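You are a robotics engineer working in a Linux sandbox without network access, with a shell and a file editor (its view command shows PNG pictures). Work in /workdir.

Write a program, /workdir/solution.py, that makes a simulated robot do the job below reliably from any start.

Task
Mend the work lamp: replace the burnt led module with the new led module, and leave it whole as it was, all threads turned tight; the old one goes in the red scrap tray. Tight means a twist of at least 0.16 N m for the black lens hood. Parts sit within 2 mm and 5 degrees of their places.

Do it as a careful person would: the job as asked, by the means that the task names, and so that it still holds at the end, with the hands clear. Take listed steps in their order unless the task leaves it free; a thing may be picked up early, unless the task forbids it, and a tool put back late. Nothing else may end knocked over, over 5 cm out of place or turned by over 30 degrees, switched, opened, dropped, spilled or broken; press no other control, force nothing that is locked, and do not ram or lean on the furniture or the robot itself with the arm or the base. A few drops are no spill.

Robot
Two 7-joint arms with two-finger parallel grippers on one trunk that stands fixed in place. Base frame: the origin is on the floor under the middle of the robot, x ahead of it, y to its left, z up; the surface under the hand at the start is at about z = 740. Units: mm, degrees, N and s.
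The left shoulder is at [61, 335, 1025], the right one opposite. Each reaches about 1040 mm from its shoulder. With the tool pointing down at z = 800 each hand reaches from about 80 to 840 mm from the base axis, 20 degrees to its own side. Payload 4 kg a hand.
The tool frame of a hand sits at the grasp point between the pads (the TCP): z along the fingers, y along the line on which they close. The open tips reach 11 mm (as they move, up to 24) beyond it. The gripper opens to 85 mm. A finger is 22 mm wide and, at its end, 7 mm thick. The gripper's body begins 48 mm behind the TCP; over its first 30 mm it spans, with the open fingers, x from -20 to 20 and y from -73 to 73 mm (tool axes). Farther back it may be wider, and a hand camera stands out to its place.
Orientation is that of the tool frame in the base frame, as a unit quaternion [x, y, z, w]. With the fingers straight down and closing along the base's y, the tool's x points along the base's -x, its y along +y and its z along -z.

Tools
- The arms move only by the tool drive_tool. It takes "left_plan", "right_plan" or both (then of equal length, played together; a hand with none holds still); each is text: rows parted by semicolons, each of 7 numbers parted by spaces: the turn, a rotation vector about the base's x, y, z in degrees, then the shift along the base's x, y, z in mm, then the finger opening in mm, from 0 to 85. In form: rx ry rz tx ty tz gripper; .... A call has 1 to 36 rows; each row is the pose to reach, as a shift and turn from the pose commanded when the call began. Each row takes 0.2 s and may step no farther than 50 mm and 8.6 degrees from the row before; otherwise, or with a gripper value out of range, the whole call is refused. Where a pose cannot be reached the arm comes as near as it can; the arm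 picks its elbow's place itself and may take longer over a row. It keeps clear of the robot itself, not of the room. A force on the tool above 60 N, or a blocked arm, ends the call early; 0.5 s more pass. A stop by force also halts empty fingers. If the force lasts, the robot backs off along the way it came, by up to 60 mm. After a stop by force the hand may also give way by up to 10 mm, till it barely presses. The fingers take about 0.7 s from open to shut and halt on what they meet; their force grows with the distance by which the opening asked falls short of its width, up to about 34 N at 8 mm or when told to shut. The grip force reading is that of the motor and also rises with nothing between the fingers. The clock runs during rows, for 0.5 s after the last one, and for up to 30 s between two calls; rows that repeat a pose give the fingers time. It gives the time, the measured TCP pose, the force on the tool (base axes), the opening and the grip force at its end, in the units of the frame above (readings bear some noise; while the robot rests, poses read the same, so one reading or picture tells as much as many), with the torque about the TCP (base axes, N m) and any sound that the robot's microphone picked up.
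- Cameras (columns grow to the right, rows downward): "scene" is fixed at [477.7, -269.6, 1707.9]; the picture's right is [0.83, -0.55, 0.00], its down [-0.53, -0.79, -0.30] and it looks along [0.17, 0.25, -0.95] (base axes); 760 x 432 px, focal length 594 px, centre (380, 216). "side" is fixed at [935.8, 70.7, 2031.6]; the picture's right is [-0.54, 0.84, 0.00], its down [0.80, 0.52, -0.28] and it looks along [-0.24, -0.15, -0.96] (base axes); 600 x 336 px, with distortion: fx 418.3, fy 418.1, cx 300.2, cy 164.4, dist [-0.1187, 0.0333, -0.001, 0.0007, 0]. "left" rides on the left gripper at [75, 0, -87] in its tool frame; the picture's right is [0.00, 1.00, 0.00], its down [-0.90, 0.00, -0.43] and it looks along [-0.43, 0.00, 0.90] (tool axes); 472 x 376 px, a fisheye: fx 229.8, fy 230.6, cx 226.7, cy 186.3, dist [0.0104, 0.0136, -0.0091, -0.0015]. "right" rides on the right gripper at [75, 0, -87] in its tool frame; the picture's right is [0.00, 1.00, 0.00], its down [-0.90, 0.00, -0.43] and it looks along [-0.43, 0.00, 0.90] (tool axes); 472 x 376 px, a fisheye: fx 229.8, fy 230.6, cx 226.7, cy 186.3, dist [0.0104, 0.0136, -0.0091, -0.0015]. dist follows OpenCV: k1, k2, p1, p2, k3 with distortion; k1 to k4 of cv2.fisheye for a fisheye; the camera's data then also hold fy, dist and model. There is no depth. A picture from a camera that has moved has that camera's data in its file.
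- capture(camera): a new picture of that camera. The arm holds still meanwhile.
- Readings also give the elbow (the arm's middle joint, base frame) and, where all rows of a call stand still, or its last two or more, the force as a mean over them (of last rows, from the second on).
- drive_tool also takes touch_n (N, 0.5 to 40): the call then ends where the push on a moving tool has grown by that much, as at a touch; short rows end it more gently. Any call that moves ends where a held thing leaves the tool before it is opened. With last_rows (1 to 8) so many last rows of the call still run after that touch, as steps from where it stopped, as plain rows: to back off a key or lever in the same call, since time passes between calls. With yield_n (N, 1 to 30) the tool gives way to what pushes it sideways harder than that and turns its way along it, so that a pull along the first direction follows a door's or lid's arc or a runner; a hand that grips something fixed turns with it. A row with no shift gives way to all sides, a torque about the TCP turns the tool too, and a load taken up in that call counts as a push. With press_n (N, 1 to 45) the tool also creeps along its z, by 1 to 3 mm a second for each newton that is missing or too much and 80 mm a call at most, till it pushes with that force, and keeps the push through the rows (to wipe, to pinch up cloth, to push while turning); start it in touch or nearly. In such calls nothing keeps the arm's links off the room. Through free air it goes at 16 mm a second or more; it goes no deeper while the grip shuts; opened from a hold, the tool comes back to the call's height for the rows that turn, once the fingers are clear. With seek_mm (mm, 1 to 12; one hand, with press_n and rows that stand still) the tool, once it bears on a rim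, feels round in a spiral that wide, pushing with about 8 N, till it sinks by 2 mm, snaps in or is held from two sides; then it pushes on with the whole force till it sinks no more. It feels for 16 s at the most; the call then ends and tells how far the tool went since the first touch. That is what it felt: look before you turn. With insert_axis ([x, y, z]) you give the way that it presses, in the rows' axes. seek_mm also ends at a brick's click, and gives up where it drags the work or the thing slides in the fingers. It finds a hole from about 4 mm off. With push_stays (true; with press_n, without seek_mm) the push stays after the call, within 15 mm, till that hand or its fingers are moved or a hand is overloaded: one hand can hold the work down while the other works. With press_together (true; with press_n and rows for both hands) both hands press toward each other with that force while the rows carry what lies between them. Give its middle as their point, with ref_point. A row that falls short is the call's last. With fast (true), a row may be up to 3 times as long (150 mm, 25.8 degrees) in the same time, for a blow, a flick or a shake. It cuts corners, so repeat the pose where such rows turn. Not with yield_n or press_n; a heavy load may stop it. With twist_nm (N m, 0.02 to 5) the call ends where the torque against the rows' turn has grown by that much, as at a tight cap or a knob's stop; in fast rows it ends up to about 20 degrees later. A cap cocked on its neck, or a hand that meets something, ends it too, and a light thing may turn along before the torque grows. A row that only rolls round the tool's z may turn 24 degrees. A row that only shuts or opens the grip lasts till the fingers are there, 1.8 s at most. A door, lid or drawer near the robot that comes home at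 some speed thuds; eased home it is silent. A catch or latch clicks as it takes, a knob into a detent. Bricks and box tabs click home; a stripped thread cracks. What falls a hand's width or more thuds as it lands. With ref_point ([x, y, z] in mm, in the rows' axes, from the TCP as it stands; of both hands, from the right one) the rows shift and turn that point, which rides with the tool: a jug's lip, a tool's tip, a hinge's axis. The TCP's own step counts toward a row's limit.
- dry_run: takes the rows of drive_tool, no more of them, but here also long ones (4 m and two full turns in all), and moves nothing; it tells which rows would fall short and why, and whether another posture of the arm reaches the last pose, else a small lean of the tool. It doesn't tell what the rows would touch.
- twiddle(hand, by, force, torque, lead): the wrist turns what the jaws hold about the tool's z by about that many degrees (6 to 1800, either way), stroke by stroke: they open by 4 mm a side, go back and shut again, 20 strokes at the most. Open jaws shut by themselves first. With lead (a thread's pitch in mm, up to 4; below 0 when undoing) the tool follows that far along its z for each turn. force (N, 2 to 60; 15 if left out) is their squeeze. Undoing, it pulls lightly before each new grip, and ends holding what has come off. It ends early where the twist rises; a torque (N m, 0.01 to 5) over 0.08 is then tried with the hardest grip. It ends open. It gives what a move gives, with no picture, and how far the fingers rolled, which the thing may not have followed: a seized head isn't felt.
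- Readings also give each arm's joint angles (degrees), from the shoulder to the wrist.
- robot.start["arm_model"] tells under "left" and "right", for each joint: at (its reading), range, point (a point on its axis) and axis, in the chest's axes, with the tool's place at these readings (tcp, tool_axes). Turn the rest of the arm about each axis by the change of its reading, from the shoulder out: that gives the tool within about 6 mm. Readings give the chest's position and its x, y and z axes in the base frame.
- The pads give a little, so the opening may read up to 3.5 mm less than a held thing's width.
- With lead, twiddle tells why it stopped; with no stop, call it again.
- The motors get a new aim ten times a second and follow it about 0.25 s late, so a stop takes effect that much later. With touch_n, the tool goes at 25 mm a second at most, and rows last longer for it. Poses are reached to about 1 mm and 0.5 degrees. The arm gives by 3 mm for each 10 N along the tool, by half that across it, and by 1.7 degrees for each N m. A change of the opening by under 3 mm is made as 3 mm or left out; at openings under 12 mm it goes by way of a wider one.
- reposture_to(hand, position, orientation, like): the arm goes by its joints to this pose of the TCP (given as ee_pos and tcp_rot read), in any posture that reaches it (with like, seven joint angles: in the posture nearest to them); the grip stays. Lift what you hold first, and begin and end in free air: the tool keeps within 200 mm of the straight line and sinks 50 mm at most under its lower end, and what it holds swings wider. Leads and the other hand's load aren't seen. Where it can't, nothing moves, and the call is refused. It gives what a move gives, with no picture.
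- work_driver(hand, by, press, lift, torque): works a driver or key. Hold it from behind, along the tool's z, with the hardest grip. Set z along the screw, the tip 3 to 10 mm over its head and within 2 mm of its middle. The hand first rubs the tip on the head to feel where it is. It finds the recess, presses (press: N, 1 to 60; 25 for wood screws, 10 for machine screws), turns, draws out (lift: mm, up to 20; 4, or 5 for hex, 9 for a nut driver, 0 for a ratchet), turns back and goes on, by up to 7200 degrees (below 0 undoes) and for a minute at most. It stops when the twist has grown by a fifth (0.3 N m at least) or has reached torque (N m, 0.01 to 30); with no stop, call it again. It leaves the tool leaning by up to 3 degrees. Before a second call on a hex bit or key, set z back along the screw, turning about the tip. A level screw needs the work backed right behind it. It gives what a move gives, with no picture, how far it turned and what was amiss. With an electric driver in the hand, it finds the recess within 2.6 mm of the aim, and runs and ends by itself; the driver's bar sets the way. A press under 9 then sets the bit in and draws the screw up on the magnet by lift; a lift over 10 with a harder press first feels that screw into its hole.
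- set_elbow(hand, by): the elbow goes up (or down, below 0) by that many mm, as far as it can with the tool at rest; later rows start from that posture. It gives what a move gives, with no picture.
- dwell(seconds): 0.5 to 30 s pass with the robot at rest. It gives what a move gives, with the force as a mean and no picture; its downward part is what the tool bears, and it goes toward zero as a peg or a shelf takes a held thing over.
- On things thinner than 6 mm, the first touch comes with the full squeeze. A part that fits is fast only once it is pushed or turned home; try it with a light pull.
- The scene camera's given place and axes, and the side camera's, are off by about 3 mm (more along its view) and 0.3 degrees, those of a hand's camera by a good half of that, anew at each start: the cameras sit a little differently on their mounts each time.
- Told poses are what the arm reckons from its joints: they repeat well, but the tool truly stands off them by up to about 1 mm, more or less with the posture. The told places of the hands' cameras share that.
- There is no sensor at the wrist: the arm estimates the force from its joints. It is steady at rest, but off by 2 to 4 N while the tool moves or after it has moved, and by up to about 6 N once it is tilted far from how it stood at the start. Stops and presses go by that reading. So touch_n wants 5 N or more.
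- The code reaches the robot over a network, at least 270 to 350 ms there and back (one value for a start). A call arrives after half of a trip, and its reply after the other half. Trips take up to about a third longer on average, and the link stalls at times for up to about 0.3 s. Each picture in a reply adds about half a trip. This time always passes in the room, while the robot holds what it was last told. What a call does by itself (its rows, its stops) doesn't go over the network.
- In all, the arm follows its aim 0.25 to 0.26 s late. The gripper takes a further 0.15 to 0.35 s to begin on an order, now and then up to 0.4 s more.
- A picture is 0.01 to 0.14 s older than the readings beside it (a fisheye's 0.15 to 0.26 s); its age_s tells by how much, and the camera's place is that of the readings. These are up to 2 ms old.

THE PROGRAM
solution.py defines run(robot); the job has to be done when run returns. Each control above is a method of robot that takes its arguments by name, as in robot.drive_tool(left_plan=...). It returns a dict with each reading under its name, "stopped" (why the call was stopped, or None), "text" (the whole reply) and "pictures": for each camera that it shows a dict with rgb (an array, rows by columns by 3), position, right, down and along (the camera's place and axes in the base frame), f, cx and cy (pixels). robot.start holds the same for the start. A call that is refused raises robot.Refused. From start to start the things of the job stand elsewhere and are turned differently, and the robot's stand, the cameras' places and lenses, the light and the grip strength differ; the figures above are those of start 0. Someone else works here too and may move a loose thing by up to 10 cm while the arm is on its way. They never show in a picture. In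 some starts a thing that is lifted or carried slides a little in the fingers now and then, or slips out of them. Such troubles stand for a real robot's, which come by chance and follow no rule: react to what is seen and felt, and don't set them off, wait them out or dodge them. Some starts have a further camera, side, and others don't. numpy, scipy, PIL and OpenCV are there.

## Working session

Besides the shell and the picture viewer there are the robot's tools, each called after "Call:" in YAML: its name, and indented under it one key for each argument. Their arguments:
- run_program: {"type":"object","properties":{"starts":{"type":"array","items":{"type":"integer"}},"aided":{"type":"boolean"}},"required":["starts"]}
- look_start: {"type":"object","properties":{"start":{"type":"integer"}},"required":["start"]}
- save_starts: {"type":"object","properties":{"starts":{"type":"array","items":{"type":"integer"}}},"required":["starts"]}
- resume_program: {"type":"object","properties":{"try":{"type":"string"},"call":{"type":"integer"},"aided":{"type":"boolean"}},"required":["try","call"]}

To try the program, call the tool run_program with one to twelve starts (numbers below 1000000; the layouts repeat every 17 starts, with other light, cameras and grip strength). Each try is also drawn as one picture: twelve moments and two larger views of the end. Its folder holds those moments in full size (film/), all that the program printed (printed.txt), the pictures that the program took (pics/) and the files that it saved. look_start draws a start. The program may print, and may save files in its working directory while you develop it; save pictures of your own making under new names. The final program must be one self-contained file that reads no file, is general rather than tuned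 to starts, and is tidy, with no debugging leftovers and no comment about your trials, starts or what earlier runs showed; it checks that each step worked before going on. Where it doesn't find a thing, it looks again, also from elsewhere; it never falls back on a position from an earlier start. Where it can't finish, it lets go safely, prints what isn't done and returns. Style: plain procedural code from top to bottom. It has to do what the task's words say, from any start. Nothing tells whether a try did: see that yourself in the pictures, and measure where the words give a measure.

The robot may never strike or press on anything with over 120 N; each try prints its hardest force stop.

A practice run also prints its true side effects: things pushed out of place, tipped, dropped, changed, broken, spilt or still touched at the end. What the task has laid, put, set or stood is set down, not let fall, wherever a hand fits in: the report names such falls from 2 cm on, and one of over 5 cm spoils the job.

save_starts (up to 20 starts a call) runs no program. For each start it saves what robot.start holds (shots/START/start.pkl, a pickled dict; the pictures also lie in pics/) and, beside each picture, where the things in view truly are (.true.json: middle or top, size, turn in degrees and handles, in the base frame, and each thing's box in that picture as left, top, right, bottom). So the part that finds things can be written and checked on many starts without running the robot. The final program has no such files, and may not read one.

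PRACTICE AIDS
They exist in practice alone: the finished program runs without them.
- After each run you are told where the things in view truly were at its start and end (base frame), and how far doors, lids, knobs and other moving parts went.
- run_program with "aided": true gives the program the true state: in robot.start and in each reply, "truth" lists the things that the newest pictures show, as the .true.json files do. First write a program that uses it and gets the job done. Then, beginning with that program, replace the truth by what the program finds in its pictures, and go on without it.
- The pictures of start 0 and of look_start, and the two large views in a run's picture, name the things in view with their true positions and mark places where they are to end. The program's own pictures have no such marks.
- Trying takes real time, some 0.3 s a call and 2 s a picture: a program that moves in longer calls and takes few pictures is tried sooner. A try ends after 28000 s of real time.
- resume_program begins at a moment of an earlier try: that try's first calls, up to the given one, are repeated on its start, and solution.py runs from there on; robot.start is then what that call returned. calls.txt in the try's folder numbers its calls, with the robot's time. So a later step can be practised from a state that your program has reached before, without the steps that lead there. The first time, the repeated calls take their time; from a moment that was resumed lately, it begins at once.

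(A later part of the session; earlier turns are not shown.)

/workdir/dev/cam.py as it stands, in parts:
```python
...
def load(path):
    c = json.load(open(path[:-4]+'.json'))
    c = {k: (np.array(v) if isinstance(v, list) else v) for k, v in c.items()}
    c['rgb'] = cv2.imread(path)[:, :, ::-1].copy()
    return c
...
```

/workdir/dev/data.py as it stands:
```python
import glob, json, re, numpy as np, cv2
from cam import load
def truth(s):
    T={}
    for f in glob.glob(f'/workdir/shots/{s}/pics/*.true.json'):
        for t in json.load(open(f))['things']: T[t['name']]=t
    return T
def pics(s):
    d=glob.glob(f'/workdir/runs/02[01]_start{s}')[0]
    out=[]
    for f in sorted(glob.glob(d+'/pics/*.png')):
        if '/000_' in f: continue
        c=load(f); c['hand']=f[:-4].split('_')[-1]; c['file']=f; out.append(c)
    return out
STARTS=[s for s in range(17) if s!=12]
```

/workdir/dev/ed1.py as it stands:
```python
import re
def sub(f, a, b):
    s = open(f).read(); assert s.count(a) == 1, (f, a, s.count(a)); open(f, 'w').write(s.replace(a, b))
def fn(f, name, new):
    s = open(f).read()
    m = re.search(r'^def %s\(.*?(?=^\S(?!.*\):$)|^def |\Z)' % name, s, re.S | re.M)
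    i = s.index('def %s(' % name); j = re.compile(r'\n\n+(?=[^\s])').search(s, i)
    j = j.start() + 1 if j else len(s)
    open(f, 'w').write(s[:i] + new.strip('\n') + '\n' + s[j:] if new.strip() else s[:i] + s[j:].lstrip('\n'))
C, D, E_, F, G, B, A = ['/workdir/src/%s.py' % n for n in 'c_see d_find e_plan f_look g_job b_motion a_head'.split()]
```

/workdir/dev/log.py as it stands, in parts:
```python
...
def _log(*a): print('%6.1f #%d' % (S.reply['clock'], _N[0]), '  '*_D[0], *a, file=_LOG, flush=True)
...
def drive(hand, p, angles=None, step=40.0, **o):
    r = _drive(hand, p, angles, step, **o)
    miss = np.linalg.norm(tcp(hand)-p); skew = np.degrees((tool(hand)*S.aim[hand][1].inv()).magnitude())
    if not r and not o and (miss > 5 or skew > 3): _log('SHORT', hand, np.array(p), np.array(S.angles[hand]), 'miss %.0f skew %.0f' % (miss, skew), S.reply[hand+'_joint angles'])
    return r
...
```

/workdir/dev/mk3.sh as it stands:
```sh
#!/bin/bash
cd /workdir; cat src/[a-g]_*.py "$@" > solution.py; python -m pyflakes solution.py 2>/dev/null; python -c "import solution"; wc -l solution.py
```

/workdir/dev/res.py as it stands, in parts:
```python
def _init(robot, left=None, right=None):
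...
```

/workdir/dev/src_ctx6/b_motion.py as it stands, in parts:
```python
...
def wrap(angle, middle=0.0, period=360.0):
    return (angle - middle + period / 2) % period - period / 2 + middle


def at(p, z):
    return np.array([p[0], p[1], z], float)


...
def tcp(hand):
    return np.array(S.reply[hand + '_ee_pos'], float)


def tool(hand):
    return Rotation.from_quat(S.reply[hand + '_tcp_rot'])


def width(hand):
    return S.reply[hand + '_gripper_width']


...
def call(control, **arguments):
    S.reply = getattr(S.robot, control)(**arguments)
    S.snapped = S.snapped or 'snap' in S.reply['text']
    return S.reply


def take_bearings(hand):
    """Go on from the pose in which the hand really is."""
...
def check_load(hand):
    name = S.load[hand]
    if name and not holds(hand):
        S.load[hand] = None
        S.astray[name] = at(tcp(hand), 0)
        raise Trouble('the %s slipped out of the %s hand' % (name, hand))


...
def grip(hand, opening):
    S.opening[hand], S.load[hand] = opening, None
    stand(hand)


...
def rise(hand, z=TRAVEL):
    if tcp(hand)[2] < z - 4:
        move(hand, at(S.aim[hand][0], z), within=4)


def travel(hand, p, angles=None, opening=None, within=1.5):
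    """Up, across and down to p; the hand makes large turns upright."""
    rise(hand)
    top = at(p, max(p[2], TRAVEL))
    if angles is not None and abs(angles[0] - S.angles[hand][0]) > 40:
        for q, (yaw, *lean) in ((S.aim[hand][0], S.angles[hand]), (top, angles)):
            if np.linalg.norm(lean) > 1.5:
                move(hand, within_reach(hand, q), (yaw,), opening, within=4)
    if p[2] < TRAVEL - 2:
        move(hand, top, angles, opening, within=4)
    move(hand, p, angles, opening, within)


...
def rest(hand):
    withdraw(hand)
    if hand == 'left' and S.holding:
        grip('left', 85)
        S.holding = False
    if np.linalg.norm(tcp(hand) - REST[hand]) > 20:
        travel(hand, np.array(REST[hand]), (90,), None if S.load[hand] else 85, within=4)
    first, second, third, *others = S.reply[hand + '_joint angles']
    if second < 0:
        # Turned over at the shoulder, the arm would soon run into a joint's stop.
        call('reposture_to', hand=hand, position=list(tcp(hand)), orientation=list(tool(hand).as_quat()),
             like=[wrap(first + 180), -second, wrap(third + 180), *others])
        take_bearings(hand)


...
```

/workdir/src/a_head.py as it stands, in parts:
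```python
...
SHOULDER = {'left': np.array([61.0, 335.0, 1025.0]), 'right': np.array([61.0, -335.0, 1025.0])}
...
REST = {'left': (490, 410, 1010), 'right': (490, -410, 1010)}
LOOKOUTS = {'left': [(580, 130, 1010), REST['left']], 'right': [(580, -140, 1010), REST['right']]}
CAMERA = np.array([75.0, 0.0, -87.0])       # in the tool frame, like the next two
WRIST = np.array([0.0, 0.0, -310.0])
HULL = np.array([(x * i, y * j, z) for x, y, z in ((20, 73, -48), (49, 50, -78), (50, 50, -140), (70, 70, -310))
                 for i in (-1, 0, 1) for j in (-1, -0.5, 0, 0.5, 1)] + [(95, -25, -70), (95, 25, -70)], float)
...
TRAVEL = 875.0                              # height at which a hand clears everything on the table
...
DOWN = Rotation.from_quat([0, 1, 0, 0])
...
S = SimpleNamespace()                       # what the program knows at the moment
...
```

```bash
cd /workdir/dev; cat > ed2.py <<'E'
from ed1 import *
sub(A, "LOOKOUTS =", "POSTURE = {'left': (-8, 19, 4, 90, -2, 71, 102), 'right': (3, 20, 20, 90, -7, 71, -72)}      # joints at rest\nLOOKOUTS =")
sub(A, "for x, y, z in ((20, 73, -48), (49, 50, -78), (50, 50, -140), (70, 70, -310))", "for x, y, z in ((20, 73, -48), (49, 50, -78), (63, 55, -112), (70, 70, -310))")
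sub(B, '''def travel(hand, p, angles=None, opening=None, within=1.5):
    """Up, across and down to p; the hand makes large turns upright."""
    rise(hand)
''', '''def tool_pose(hand, joints):
    """Where the tool is at these joint angles, by the arm's model."""
    model = S.robot.start['arm_model'][hand]
    p, turned = np.array(model['tcp']), Rotation.from_matrix(model['tool_axes']).inv()
    for point, axis, change in list(zip(model['point'], model['axis'], np.subtract(joints, model['at'])))[::-1]:
        turn = Rotation.from_rotvec(np.multiply(axis, change), degrees=True)
        p, turned = point + turn.apply(p - point), turn * turned
    return p + S.robot.start['chest position'], turned


def unwind(hand):
    """Turned over at the shoulder or the wrist, an arm would soon meet a joint's stop: go to rest by the joints."""
    if min(S.reply[hand + '_joint angles'][k] for k in (1, 5)) >= 0:
        return
    drive(hand, at(tcp(hand), max(tcp(hand)[2], TRAVEL + 70)))
    joints = np.array(S.reply[hand + '_joint angles'])
    for like in np.linspace(joints, POSTURE[hand], int(np.abs(joints - POSTURE[hand]).max() / 35) + 2)[1:]:
        p, turned = tool_pose(hand, like)
        call('reposture_to', hand=hand, position=list(p), orientation=list(turned.as_quat()), like=list(like))
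        take_bearings(hand)
        check_load(hand)


def travel(hand, p, angles=None, opening=None, within=1.5):
    """Up, across and down to p; the hand makes large turns upright."""
    angles = S.angles[hand] if angles is None else angles
    unwind(hand)
    rise(hand)
''')
sub(B, "    if angles is not None and abs(angles[0] - S.angles[hand][0]) > 40:", "    if abs(angles[0] - S.angles[hand][0]) > 40:")
sub(B, '''    first, second, third, *others = S.reply[hand + '_joint angles']
    if second < 0:
        # Turned over at the shoulder, the arm would soon run into a joint's stop.
        call('reposture_to', hand=hand, position=list(tcp(hand)), orientation=list(tool(hand).as_quat()),
             like=[wrap(first + 180), -second, wrap(third + 180), *others])
        take_bearings(hand)
''', '')
E
python ed2.py; grep -n "travel(" ../src/*.py | grep -v "angles\|(9\|(18\|(27\|yaw" ; cat > t14.py <<'E'
from off import *
import pickle,re
S.robot=SimpleNamespace(start=pickle.load(open('/workdir/shots/0/start.pkl','rb')))
for h in SHOULDER:
    p,t=tool_pose(h,POSTURE[h]); print(h,p,(t*DOWN.inv()).as_euler('ZYX',degrees=True))
for f in sorted(glob.glob('/workdir/runs/0[345]*/joints.txt')):
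    seen=0
    for l in open(f):
        m=re.match(r'(\d+) (\w+) \[(.*?)\] \[(.*?)\] \[(.*?)\]',l)
        if not m: continue
        j=np.array(m[5].split(),float); p=np.array(m[3].split(),float)
        if min(j[1],j[5])<0 and p[2]>870 and seen<2:
            seen+=1; P=np.array([tool_pose(m[2],q)[0] for q in np.linspace(j,POSTURE[m[2]],20)])
            print(f.split('/')[-2],m[1],m[2],j.astype(int),'err',np.linalg.norm(P[0]-p).round(),'z0',p[2],'min',P.min(0).round(),'max',P.max(0).round())
E
python t14.py
```

```text
../src/g_job.py:109:    travel('right', p, (midway('right', p) - 70,), opening, within=0.7)
../src/g_job.py:249:    travel('right', p + 35 * UP, both_ways('right', p, module[2])[:1], 40)
left [ 488.01  407.88 1010.81] [90.43  0.57 -0.17]
right [ 491.69 -415.35 1008.22] [89.85  0.17 -0.21]
039_start28 4 left [111 -31  96 102  32  77  67] err 4.0 z0 1010.0 min [ 423.  393. 1010.] max [ 488.  416. 1138.]
039_start28 6 left [173 -47 118  64  41  90  45] err 3.0 z0 1010.0 min [ 483.  130. 1008.] max [ 586.  408. 1272.]
041_start28 4 left [122 -37 103  91  37  81  68] err 4.0 z0 1010.0 min [ 447.  393. 1011.] max [ 492.  435. 1181.]
044_start1 215 left [-13  81 -78 107 -45 -27 121] err 5.0 z0 875.0 min [ 488. -123.  842.] max [ 573.  408. 1011.]
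044_start1 272 left [-13  80 -77 106 -46 -25 121] err 7.0 z0 874.0 min [ 488. -123.  846.] max [ 575.  408. 1011.]
044_start32 244 right [ 42  26  -2 145  -1 -36   2] err 5.0 z0 875.0 min [ 386. -415.  863.] max [ 536.  -17. 1008.]
044_start32 245 right [ 32  27 -14 145  -9 -38  12] err 3.0 z0 877.0 min [ 392. -415.  862.] max [ 536.  -20. 1008.]
047_start8 52 right [-72  62 -44 135  34 -48  38] err 6.0 z0 875.0 min [ 492. -526.  749.] max [ 567. -415. 1008.]
047_start8 57 right [-72  62 -43 136  34 -48  37] err 7.0 z0 875.0 min [ 492. -528.  745.] max [ 559. -415. 1008.]
050_start16 383 right [ 13  50 -34 117  59 -29  -2] err 4.0 z0 874.0 min [ 372. -415.  820.] max [ 618.  170. 1008.]
050_start16 387 right [ 12  51 -35 117  58 -29   0] err 1.0 z0 875.0 min [ 375. -415.  815.] max [ 616.  169. 1008.]
051_start38 50 left [-23  70 -64 105 -34  -4 108] err 6.0 z0 874.0 min [488. -24. 839.] max [ 591.  408. 1011.]
051_start38 115 left [-13  69 -60  96 -34  -2 101] err 8.0 z0 876.0 min [488. -85. 854.] max [ 617.  408. 1011.]
051_start41 90 left [-18  71 -68 113 -56  -5 134] err 4.0 z0 874.0 min [463. -87. 850.] max [ 537.  408. 1011.]
052_start38 50 left [-23  69 -64 105 -35  -3 107] err 4.0 z0 875.0 min [488. -26. 845.] max [ 589.  408. 1011.]
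052_start38 118 left [-13  70 -61  96 -34  -2 103] err 5.0 z0 874.0 min [488. -91. 853.] max [ 612.  408. 1011.]
052_start52 29 left [-13  82 -79 107 -47 -28 123] err 7.0 z0 875.0 min [ 488. -123.  843.] max [ 573.  408. 1011.]
052_start52 92 left [ -4  79 -75  96 -51 -24 123] err 7.0 z0 876.0 min [ 488. -183.  874.] max [ 599.  408. 1011.]
052_start54 1 right [128 -20 122  92  17  77  25] err 4.0 z0 1046.0 min [ 457. -415. 1008.] max [ 492. -378. 1144.]
052_start54 2 right [142 -22 145  91  13  72 -89] err 6.0 z0 1010.0 min [ 473. -420. 1007.] max [ 493. -402. 1150.]
052_start65 1 right [129 -20 123  93  17  77  26] err 4.0 z0 1040.0 min [ 454. -415. 1008.] max [ 492. -376. 1140.]
052_start65 2 right [142 -22 146  90  12  72 -88] err 1.0 z0 1010.0 min [ 476. -423. 1008.] max [ 493. -403. 1153.]
053_start52 1 left [ -3  66 -72  95 -67 -18 127] err 5.0 z0 950.0 min [ 488. -189.  936.] max [ 606.  408. 1011.]
053_start52 2 left [ -4  62 -76  92 -87 -20 144] err 3.0 z0 1009.0 min [ 488. -189.  969.] max [ 624.  408. 1020.]
054_start52 1 left [ -15   44  -90  110 -134  -76  130] err 2.0 z0 948.0 min [336.  35. 945.] max [ 680.  408. 1062.]
054_start52 2 left [ -18   40  -95  103 -139  -84  134] err 6.0 z0 1009.0 min [ 340.   52. 1002.] max [ 708.  408. 1120.]
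055_start52 1 left [   1   84 -122  110 -107 -117  176] err 3.0 z0 912.0 min [ 355. -104.  901.] max [ 644.  408. 1011.]
055_start52 2 left [   1   80 -123  108 -110 -118  175] err 4.0 z0 941.0 min [ 354. -103.  926.] max [ 651.  408. 1011.]
```

```bash
cd /workdir/dev; cat > ed2.py <<'E'
from ed1 import *
sub(B, """    drive(hand, at(tcp(hand), max(tcp(hand)[2], TRAVEL + 70)))
""", """    lowest = TRAVEL + 70
    drive(hand, at(tcp(hand), max(tcp(hand)[2], lowest)))
""")
sub(B, """        call('reposture_to', hand=hand, position=list(p), orientation=list(turned.as_quat()), like=list(like))
""", """        call('reposture_to', hand=hand, position=list(at(p, max(p[2], lowest))),
             orientation=list(turned.as_quat()), like=list(like))
""")
E
python ed2.py; cd ..; cat > dev/r1.py <<'E'

def run(robot):
    _init(robot)
    S.load['left'] = 'old module'; S.lean['left'] = np.zeros(2)
    _log('start', S.reply['left_joint angles'], tcp('left'), S.angles['left'])
    try:
        travel('left', np.array([388., 68, 875]), (-4,))
    except (robot.Refused, Trouble) as e:
        _log('refused', e)
    _log('end', S.reply['left_joint angles'], tcp('left'), S.angles['left'], width('left'))
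    print(open('joints.txt').read(), open('log.txt').read()[-170:])
E
dev/mk3.sh dev/log.py dev/res.py dev/r1.py; python - <<'E'
import re
t=open('/workdir/runs/052_start52/calls.txt').read()[:300]; print(t)
E
```

```text
1689 solution.py
1 4.7 s drive_tool
2 8.9 s drive_tool
3 9.3 s capture
4 12.8 s drive_tool
5 13.1 s capture
6 16.5 s drive_tool
7 16.9 s capture
8 20.3 s drive_tool
9 23.5 s drive_tool
10 23.9 s capture
11 28.5 s drive_tool
12 29.7 s drive_tool
13 30.0 s capture
14 32.1 s drive_tool
15 35.6 s drive_tool
16 36.7 s dr
```

Call:
resume_program:
  try: "052_start52"
  call: 92
  aided: true

```text
start 52: the program ran to its end; ended at 299 s after 6 calls; force stops 0; side effects: hl burnt is still touched; picture: runs/056_start52/film.png
truly, at the start (base frame, mm): yellow lamp body middle [560.0, -172.0, 765.0], turned -69.0 degrees; reflector middle [572.0, -204.0, 797.0], turned -69.0 degrees; lens middle [572.0, -204.0, 818.0], turned -69.0 degrees; new led module middle [299.0, -96.0, 750.0], turned 73.0 degrees; black lens hood middle [572.0, -204.0, 801.0], turned -69.0 degrees; burnt led module middle [572.0, -204.0, 788.0], turned -69.0 degrees; scrap tray top [390.0, 67.0, 744.0], turned -54.0 degrees; red scrap tray middle [390.0, 67.0, 754.0], turned -54.0 degrees; work lamp leaflet middle [774.0, -204.0, 873.0], turned -101.0 degrees
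truly, at the end (base frame, mm): yellow lamp body middle [562.0, -172.0, 765.0], turned -69.0 degrees; reflector middle [389.0, -200.0, 755.0], turned -69.0 degrees; lens middle [389.0, -200.0, 776.0], turned -68.0 degrees; new led module middle [299.0, -96.0, 750.0], turned 73.0 degrees; black lens hood middle [568.0, -392.0, 758.0], turned -102.0 degrees; burnt led module middle [402.0, 68.0, 848.0], turned 177.0 degrees; scrap tray top [390.0, 67.0, 744.0], turned -54.0 degrees; red scrap tray middle [390.0, 67.0, 754.0], turned -54.0 degrees; work lamp leaflet middle [774.0, -204.0, 873.0], turned -101.0 degrees
truly, parts that move: light switch rocker turns from -7 (shut) to 7 (open) degrees: 7 at the start, 7 to 7 on the way, 7 at the end
1 left [ 567. -188.  944.] [111. -60.  -0.] [ -3.  67. -72.  95. -65. -18. 126.] [ 445.  361. 1193.] w 20.2
2 left [ 602. -100.  946.] [111. -60.  -0.] [ -5.  51. -47.  93. -41.  12. 116.] [ 383.  367. 1292.] w 20.2
3 left [597. 117. 945.] [111. -60.  -0.] [ -8.  35. -24.  91. -20.  42. 108.] [ 294.  370. 1372.] w 20.2
4 left [ 488.  407. 1011.] [111. -60.  -0.] [ -9.  19.   3.  90.  -2.  71. 102.] [ 193.  356. 1423.] w 20.2
5 left [398.  99. 887.] [ 5. -0. -0.] [ 18.  27. -22. 107.  13.  49. 128.] [ 239.  276. 1402.] w 20.2
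6 left [389.  69. 874.] [-4.  0.  0.] [ 22.  30. -24. 106.  16.  48. 131.] [ 253.  260. 1392.] w 20.2
 t old module [ -13.3   -0.6   25.6 -178.6   60. ] at [398.  99. 887.]
 298.9 #6  end [21.5, 29.5, -23.9, 105.6, 15.6, 48.3, 131.0] [388.8  68.8 874.3] [-4.  0.  0.] 20.2
```

Call:
resume_program:
  try: "052_start52"
  call: 102
  aided: true

```text
start 52: the program ran to its end; ended at 323 s after 9 calls; force stops 0; side effects: hl burnt is still touched; picture: runs/057_start52/film.png
truly, at the start (base frame, mm): yellow lamp body middle [560.0, -172.0, 765.0], turned -69.0 degrees; reflector middle [572.0, -204.0, 797.0], turned -69.0 degrees; lens middle [572.0, -204.0, 818.0], turned -69.0 degrees; new led module middle [299.0, -96.0, 750.0], turned 73.0 degrees; black lens hood middle [572.0, -204.0, 801.0], turned -69.0 degrees; burnt led module middle [572.0, -204.0, 788.0], turned -69.0 degrees; scrap tray top [390.0, 67.0, 744.0], turned -54.0 degrees; red scrap tray middle [390.0, 67.0, 754.0], turned -54.0 degrees; work lamp leaflet middle [774.0, -204.0, 873.0], turned -101.0 degrees
truly, at the end (base frame, mm): yellow lamp body middle [562.0, -172.0, 765.0], turned -69.0 degrees; reflector middle [389.0, -200.0, 755.0], turned -69.0 degrees; lens middle [389.0, -200.0, 776.0], turned -68.0 degrees; new led module middle [299.0, -96.0, 750.0], turned 73.0 degrees; black lens hood middle [568.0, -392.0, 758.0], turned -102.0 degrees; burnt led module middle [401.0, 67.0, 848.0], turned 177.0 degrees; scrap tray top [390.0, 67.0, 744.0], turned -54.0 degrees; red scrap tray middle [390.0, 67.0, 754.0], turned -54.0 degrees; work lamp leaflet middle [774.0, -204.0, 873.0], turned -101.0 degrees
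truly, parts that move: light switch rocker turns from -7 (shut) to 7 (open) degrees: 7 at the start, 7 to 7 on the way, 7 at the end
1 left [354.  90. 922.] [68.  0. -1.] [   1.   83. -122.  109. -108. -118.  176.] [ 477.  337. 1082.] w 20.2
2 left [443. -29. 946.] [68.  0. -1.] [  -1.   66. -101.  103.  -96.  -84.  166.] [ 441.  352. 1202.] w 20.2
3 left [560. -93. 946.] [ 87. -15. -17.] [ -2.  60. -81. 102. -74. -54. 152.] [ 422.  355. 1238.] w 20.2
4 left [631. -97. 972.] [ 87. -15. -17.] [ -2.  48. -54. 100. -53. -20. 133.] [ 371.  346. 1308.] w 20.2
5 left [646. -18. 969.] [ 87. -15. -17.] [ -5.  40. -39.  96. -34.   8. 123.] [ 329.  361. 1347.] w 20.2
6 left [612. 168. 958.] [ 87. -15. -17.] [ -7.  30. -18.  93. -18.  40. 113.] [ 265.  362. 1391.] w 20.2
7 left [ 488.  408. 1012.] [ 87. -15. -17.] [ -8.  19.   3.  90.  -2.  71. 102.] [ 194.  355. 1423.] w 20.2
8 left [398.  99. 886.] [ 5. -0. -0.] [ 19.  27. -21. 107.  13.  49. 129.] [ 239.  275. 1401.] w 20.2
9 left [389.  68. 874.] [-4.  0.  0.] [ 22.  30. -24. 105.  15.  48. 131.] [ 253.  259. 1392.] w 20.2
 t old module [ -13.4    0.1   26.3 -178.6   60. ] at [398.  99. 886.]
 322.7 #9  end [21.8, 29.6, -23.5, 105.3, 15.1, 48.5, 131.4] [388.7  67.7 874.3] [-4.  0.  0.] 20.2
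```

```bash
cd /workdir/dev; cat > ed2.py <<'E'
from ed1 import *
sub(B, "def travel(hand, p, angles=None, opening=None, within=1.5):", "def travel(hand, p, angles, opening=None, within=1.5):")
sub(B, "    angles = S.angles[hand] if angles is None else angles\n    unwind", "    unwind")
sub(B, """    if hand == 'left' and S.holding:
        grip('left', 85)
""", """    if hand == 'left' and S.holding:
        rest('right')
        grip('left', 85)
""")
E
python ed2.py; cd ..; dev/mk3.sh dev/log.py dev/inj.py
```

```text
1681 solution.py
```

Call:
run_program:
  starts: [3,9,12,14,16,32,52,56]
  aided: true

```text
start 3: the program ran to its end; ended at 1065 s after 456 calls; force stops 0; side effects: none; picture: runs/058_start3/film.png
truly, at the start (base frame, mm): yellow lamp body middle [555.0, -85.0, 765.0], turned -113.0 degrees; reflector middle [542.0, -117.0, 797.0], turned -113.0 degrees; lens middle [542.0, -117.0, 818.0], turned -113.0 degrees; new led module middle [421.0, -361.0, 750.0], turned 148.0 degrees; black lens hood middle [542.0, -117.0, 801.0], turned -113.0 degrees; burnt led module middle [542.0, -117.0, 788.0], turned -113.0 degrees; scrap tray top [448.0, 121.0, 744.0], turned -94.0 degrees; red scrap tray middle [448.0, 121.0, 754.0], turned -94.0 degrees; work lamp leaflet middle [766.0, -286.0, 873.0], turned -91.0 degrees
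truly, at the end (base frame, mm): yellow lamp body middle [556.0, -83.0, 765.0], turned -111.0 degrees; reflector middle [544.0, -114.0, 797.0], turned -127.0 degrees; lens middle [544.0, -114.0, 818.0], turned -127.0 degrees; new led module middle [544.0, -115.0, 788.0], turned 69.0 degrees; black lens hood middle [544.0, -115.0, 801.0], turned -160.0 degrees; burnt led module middle [453.0, 121.0, 754.0], turned 6.0 degrees; scrap tray top [448.0, 121.0, 744.0], turned -94.0 degrees; work lamp leaflet middle [766.0, -286.0, 873.0], turned -91.0 degrees; red scrap tray middle [448.0, 121.0, 754.0], turned -94.0 degrees; returns carton middle [865.0, 370.0, 795.0], turned -84.0 degrees
truly, parts that move: light switch rocker turns from -7 (shut) to 7 (open) degrees: 7 at the start, 7 to 7 on the way, 7 at the end
Trouble: the old module slipped out of the left hand.
Trouble: the old module slipped out of the right hand.
Trouble: the hood slipped out of the right hand.
The lamp is mended.

start 9: the program ran to its end; ended at 1592 s after 760 calls; force stops 0; side effects: none; picture: runs/058_start9/film.png
truly, at the start (base frame, mm): yellow lamp body middle [572.0, 31.0, 765.0], turned -79.0 degrees; reflector middle [578.0, -3.0, 797.0], turned -79.0 degrees; lens middle [578.0, -3.0, 818.0], turned -79.0 degrees; new led module middle [723.0, 22.0, 750.0], turned 34.0 degrees; black lens hood middle [578.0, -3.0, 801.0], turned -79.0 degrees; burnt led module middle [578.0, -3.0, 788.0], turned -79.0 degrees; scrap tray top [732.0, 173.0, 744.0], turned -70.0 degrees; red scrap tray middle [732.0, 173.0, 754.0], turned -70.0 degrees
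truly, at the end (base frame, mm): yellow lamp body middle [576.0, 35.0, 765.0], turned -76.0 degrees; reflector middle [584.0, 2.0, 797.0], turned -143.0 degrees; lens middle [584.0, 3.0, 818.0], turned -66.0 degrees; new led module middle [584.0, 2.0, 788.0], turned 104.0 degrees; black lens hood middle [584.0, 2.0, 801.0], turned -115.0 degrees; burnt led module middle [738.0, 174.0, 754.0], turned 111.0 degrees; scrap tray top [732.0, 173.0, 744.0], turned -70.0 degrees; red scrap tray middle [732.0, 173.0, 754.0], turned -70.0 degrees
Trouble: the reflector slipped out of the right hand.
Trouble: the reflector slipped out of the left hand.
Trouble: the old module slipped out of the left hand.
Trouble: the new module slipped out of the right hand.
Trouble: the reflector slipped out of the right hand.
Trouble: the right hand did not get hold of the lens.
Trouble: the lens slipped out of the right hand.
The lamp is mended.

start 12: the program ran to its end; ended at 1500 s after 714 calls; force stops 0; side effects: none; picture: runs/058_start12/film.png
truly, at the start (base frame, mm): yellow lamp body middle [501.0, -2.0, 765.0], turned -91.0 degrees; reflector middle [500.0, -36.0, 797.0], turned -91.0 degrees; lens middle [500.0, -36.0, 818.0], turned -91.0 degrees; new led module middle [480.0, -205.0, 750.0], turned -57.0 degrees; black lens hood middle [500.0, -36.0, 801.0], turned -91.0 degrees; burnt led module middle [500.0, -36.0, 788.0], turned -91.0 degrees; scrap tray top [624.0, 236.0, 744.0], turned -115.0 degrees; red scrap tray middle [624.0, 236.0, 754.0], turned -115.0 degrees; work lamp leaflet middle [779.0, -95.0, 873.0], turned -78.0 degrees
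truly, at the end (base frame, mm): yellow lamp body middle [506.0, 0.0, 765.0], turned -92.0 degrees; reflector middle [505.0, -34.0, 797.0], turned -61.0 degrees; lens middle [505.0, -34.0, 818.0], turned -52.0 degrees; new led module middle [505.0, -34.0, 788.0], turned 88.0 degrees; black lens hood middle [505.0, -34.0, 801.0], turned -51.0 degrees; burnt led module middle [626.0, 235.0, 755.0], turned -148.0 degrees; scrap tray top [624.0, 236.0, 744.0], turned -115.0 degrees; red scrap tray middle [624.0, 236.0, 754.0], turned -115.0 degrees
Trouble: the hood slipped out of the right hand.
Trouble: the old module slipped out of the left hand.
Trouble: the reflector slipped out of the right hand.
Trouble: the right hand did not get hold of the reflector.
Trouble: the hood slipped out of the right hand.
The lamp is mended.

start 14: the program ran to its end; ended at 795 s after 381 calls; force stops 0; side effects: none; picture: runs/058_start14/film.png
truly, at the start (base frame, mm): yellow lamp body middle [626.0, -148.0, 765.0], turned -102.0 degrees; reflector middle [618.0, -182.0, 797.0], turned -102.0 degrees; lens middle [618.0, -182.0, 818.0], turned -102.0 degrees; new led module middle [663.0, -304.0, 750.0], turned 154.0 degrees; black lens hood middle [618.0, -182.0, 801.0], turned -102.0 degrees; burnt led module middle [618.0, -182.0, 788.0], turned -102.0 degrees; scrap tray top [712.0, 146.0, 744.0], turned -51.0 degrees; work lamp leaflet middle [874.0, -286.0, 873.0], turned -76.0 degrees; red scrap tray middle [712.0, 146.0, 754.0], turned -51.0 degrees
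truly, at the end (base frame, mm): yellow lamp body middle [637.0, -146.0, 765.0], turned -81.0 degrees; reflector middle [484.0, -356.0, 755.0], turned -81.0 degrees; lens middle [484.0, -356.0, 776.0], turned -81.0 degrees; new led module middle [498.0, -105.0, 750.0], turned -110.0 degrees; black lens hood middle [503.0, -167.0, 758.0], turned -58.0 degrees; burnt led module middle [720.0, 157.0, 754.0], turned -71.0 degrees; scrap tray top [712.0, 146.0, 744.0], turned -51.0 degrees; red scrap tray middle [712.0, 146.0, 754.0], turned -51.0 degrees; work lamp leaflet middle [874.0, -286.0, 873.0], turned -76.0 degrees
Trouble: the hood slipped out of the right hand.
Trouble: the right hand did not get hold of the hood.
Trouble: the left hand met something on its way down.
Trouble: the left hand met something on its way down.
Trouble: the left hand met something on its way down.
Trouble: the left hand met something on its way down.
Trouble: the left hand met something on its way down.
Trouble: the left hand met something on its way down.
Trouble: the left hand met something on its way down.
Stopped: too many attempts.
Not done: plug in new module, put back reflector, put back hood, put back lamp.

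start 16: the program ran to its end; ended at 1196 s after 547 calls; force stops 0; side effects: none; picture: runs/058_start16/film.png
truly, at the start (base frame, mm): yellow lamp body middle [597.0, 84.0, 765.0], turned -106.0 degrees; reflector middle [588.0, 52.0, 797.0], turned -106.0 degrees; lens middle [588.0, 52.0, 818.0], turned -106.0 degrees; new led module middle [501.0, -67.0, 750.0], turned 130.0 degrees; black lens hood middle [588.0, 52.0, 801.0], turned -106.0 degrees; burnt led module middle [588.0, 52.0, 788.0], turned -106.0 degrees; scrap tray top [502.0, 267.0, 744.0], turned -88.0 degrees; red scrap tray middle [502.0, 267.0, 754.0], turned -88.0 degrees; work lamp leaflet middle [777.0, 57.0, 873.0], turned -84.0 degrees
truly, at the end (base frame, mm): yellow lamp body middle [599.0, 85.0, 765.0], turned -106.0 degrees; reflector middle [590.0, 53.0, 797.0], turned -113.0 degrees; lens middle [589.0, 53.0, 818.0], turned -113.0 degrees; new led module middle [590.0, 53.0, 788.0], turned 74.0 degrees; black lens hood middle [590.0, 52.0, 801.0], turned 145.0 degrees; burnt led module middle [516.0, 271.0, 754.0], turned 116.0 degrees; scrap tray top [502.0, 267.0, 744.0], turned -88.0 degrees; red scrap tray middle [502.0, 267.0, 754.0], turned -88.0 degrees; returns carton middle [865.0, 470.0, 795.0], turned -84.0 degrees
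Trouble: the hood slipped out of the right hand.
The lamp is mended.

start 32: the program ran to its end; ended at 2111 s after 1013 calls; force stops 0; side effects: none; picture: runs/058_start32/film.png
truly, at the start (base frame, mm): yellow lamp body middle [529.0, -22.0, 765.0], turned -102.0 degrees; reflector middle [522.0, -56.0, 797.0], turned -102.0 degrees; lens middle [522.0, -56.0, 818.0], turned -102.0 degrees; new led module middle [631.0, -341.0, 750.0], turned 177.0 degrees; black lens hood middle [522.0, -56.0, 801.0], turned -102.0 degrees; burnt led module middle [522.0, -56.0, 788.0], turned -102.0 degrees; scrap tray top [561.0, 134.0, 744.0], turned -88.0 degrees; red scrap tray middle [561.0, 134.0, 754.0], turned -88.0 degrees; work lamp leaflet middle [815.0, -344.0, 873.0], turned -100.0 degrees; returns carton middle [865.0, 270.0, 795.0], turned -84.0 degrees
truly, at the end (base frame, mm): yellow lamp body middle [528.0, -22.0, 765.0], turned -101.0 degrees; reflector middle [522.0, -56.0, 797.0], turned 172.0 degrees; lens middle [522.0, -56.0, 818.0], turned -147.0 degrees; new led module middle [522.0, -56.0, 788.0], turned 79.0 degrees; black lens hood middle [522.0, -56.0, 801.0], turned 19.0 degrees; burnt led module middle [572.0, 147.0, 754.0], turned -76.0 degrees; scrap tray top [561.0, 134.0, 744.0], turned -88.0 degrees; work lamp leaflet middle [815.0, -344.0, 873.0], turned -100.0 degrees; red scrap tray middle [561.0, 134.0, 754.0], turned -88.0 degrees
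truly, parts that move: light switch rocker turns from -7 (shut) to 7 (open) degrees: 7 at the start, 7 to 7 on the way, 7 at the end
Trouble: the hood slipped out of the right hand.
Trouble: the hood slipped out of the left hand.
Trouble: the reflector slipped out of the right hand.
Trouble: the reflector slipped out of the right hand.
Trouble: the reflector slipped out of the right hand.
Trouble: the reflector slipped out of the left hand.
Trouble: the lens slipped out of the right hand.
Trouble: the lens slipped out of the right hand.
The lamp is mended.

start 52: the program ran to its end; ended at 1420 s after 693 calls; force stops 0; side effects: none; picture: runs/058_start52/film.png
truly, at the start (base frame, mm): yellow lamp body middle [560.0, -172.0, 765.0], turned -69.0 degrees; reflector middle [572.0, -204.0, 797.0], turned -69.0 degrees; lens middle [572.0, -204.0, 818.0], turned -69.0 degrees; new led module middle [299.0, -96.0, 750.0], turned 73.0 degrees; black lens hood middle [572.0, -204.0, 801.0], turned -69.0 degrees; burnt led module middle [572.0, -204.0, 788.0], turned -69.0 degrees; scrap tray top [390.0, 67.0, 744.0], turned -54.0 degrees; red scrap tray middle [390.0, 67.0, 754.0], turned -54.0 degrees; work lamp leaflet middle [774.0, -204.0, 873.0], turned -101.0 degrees
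truly, at the end (base frame, mm): yellow lamp body middle [565.0, -168.0, 765.0], turned -68.0 degrees; reflector middle [577.0, -199.0, 797.0], turned -66.0 degrees; lens middle [298.0, -259.0, 752.0], turned -89.0 degrees; new led module middle [577.0, -200.0, 788.0], turned 112.0 degrees; black lens hood middle [568.0, -392.0, 758.0], turned -102.0 degrees; burnt led module middle [404.0, 75.0, 754.0], turned -93.0 degrees; scrap tray top [390.0, 67.0, 744.0], turned -54.0 degrees; work lamp leaflet middle [774.0, -204.0, 873.0], turned -101.0 degrees; returns carton middle [815.0, 320.0, 795.0], turned -84.0 degrees; red scrap tray middle [390.0, 67.0, 754.0], turned -54.0 degrees
truly, parts that move: light switch rocker turns from -7 (shut) to 7 (open) degrees: 7 at the start, 7 to 7 on the way, 7 at the end
Trouble: the reflector slipped out of the right hand.
Trouble: there is no room to take the lens.
Trouble: there is no room to take the lens.
Trouble: there is no room to take the lens.
Trouble: there is no room to take the lens.
Trouble: there is no room to take the lens.
Trouble: there is no room to take the lens.
Trouble: there is no room to take the lens.
Stopped: too many attempts.
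Not done: put back hood, put back lamp.

start 56: the program ran to its end; ended at 1129 s after 502 calls; force stops 0; side effects: none; picture: runs/058_start56/film.png
truly, at the start (base frame, mm): yellow lamp body middle [652.0, 99.0, 765.0], turned -118.0 degrees; reflector middle [636.0, 69.0, 797.0], turned -118.0 degrees; lens middle [636.0, 69.0, 818.0], turned -118.0 degrees; new led module middle [555.0, -129.0, 750.0], turned 168.0 degrees; black lens hood middle [636.0, 69.0, 801.0], turned -118.0 degrees; burnt led module middle [636.0, 69.0, 788.0], turned -118.0 degrees; scrap tray top [596.0, 261.0, 744.0], turned -93.0 degrees; red scrap tray middle [596.0, 261.0, 754.0], turned -93.0 degrees
truly, at the end (base frame, mm): yellow lamp body middle [653.0, 99.0, 765.0], turned -118.0 degrees; reflector middle [637.0, 70.0, 797.0], turned -89.0 degrees; lens middle [637.0, 70.0, 818.0], turned -90.0 degrees; new led module middle [637.0, 69.0, 788.0], turned 62.0 degrees; black lens hood middle [637.0, 69.0, 801.0], turned -56.0 degrees; burnt led module middle [610.0, 257.0, 754.0], turned 116.0 degrees; scrap tray top [596.0, 261.0, 744.0], turned -93.0 degrees; red scrap tray middle [596.0, 261.0, 754.0], turned -93.0 degrees; returns carton middle [865.0, 420.0, 795.0], turned -84.0 degrees
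truly, parts that move: light switch rocker turns from -7 (shut) to 7 (open) degrees: 7 at the start, 7 to 7 on the way, 7 at the end
Trouble: the reflector slipped out of the right hand.
Trouble: the hood slipped out of the right hand.
The lamp is mended.
```

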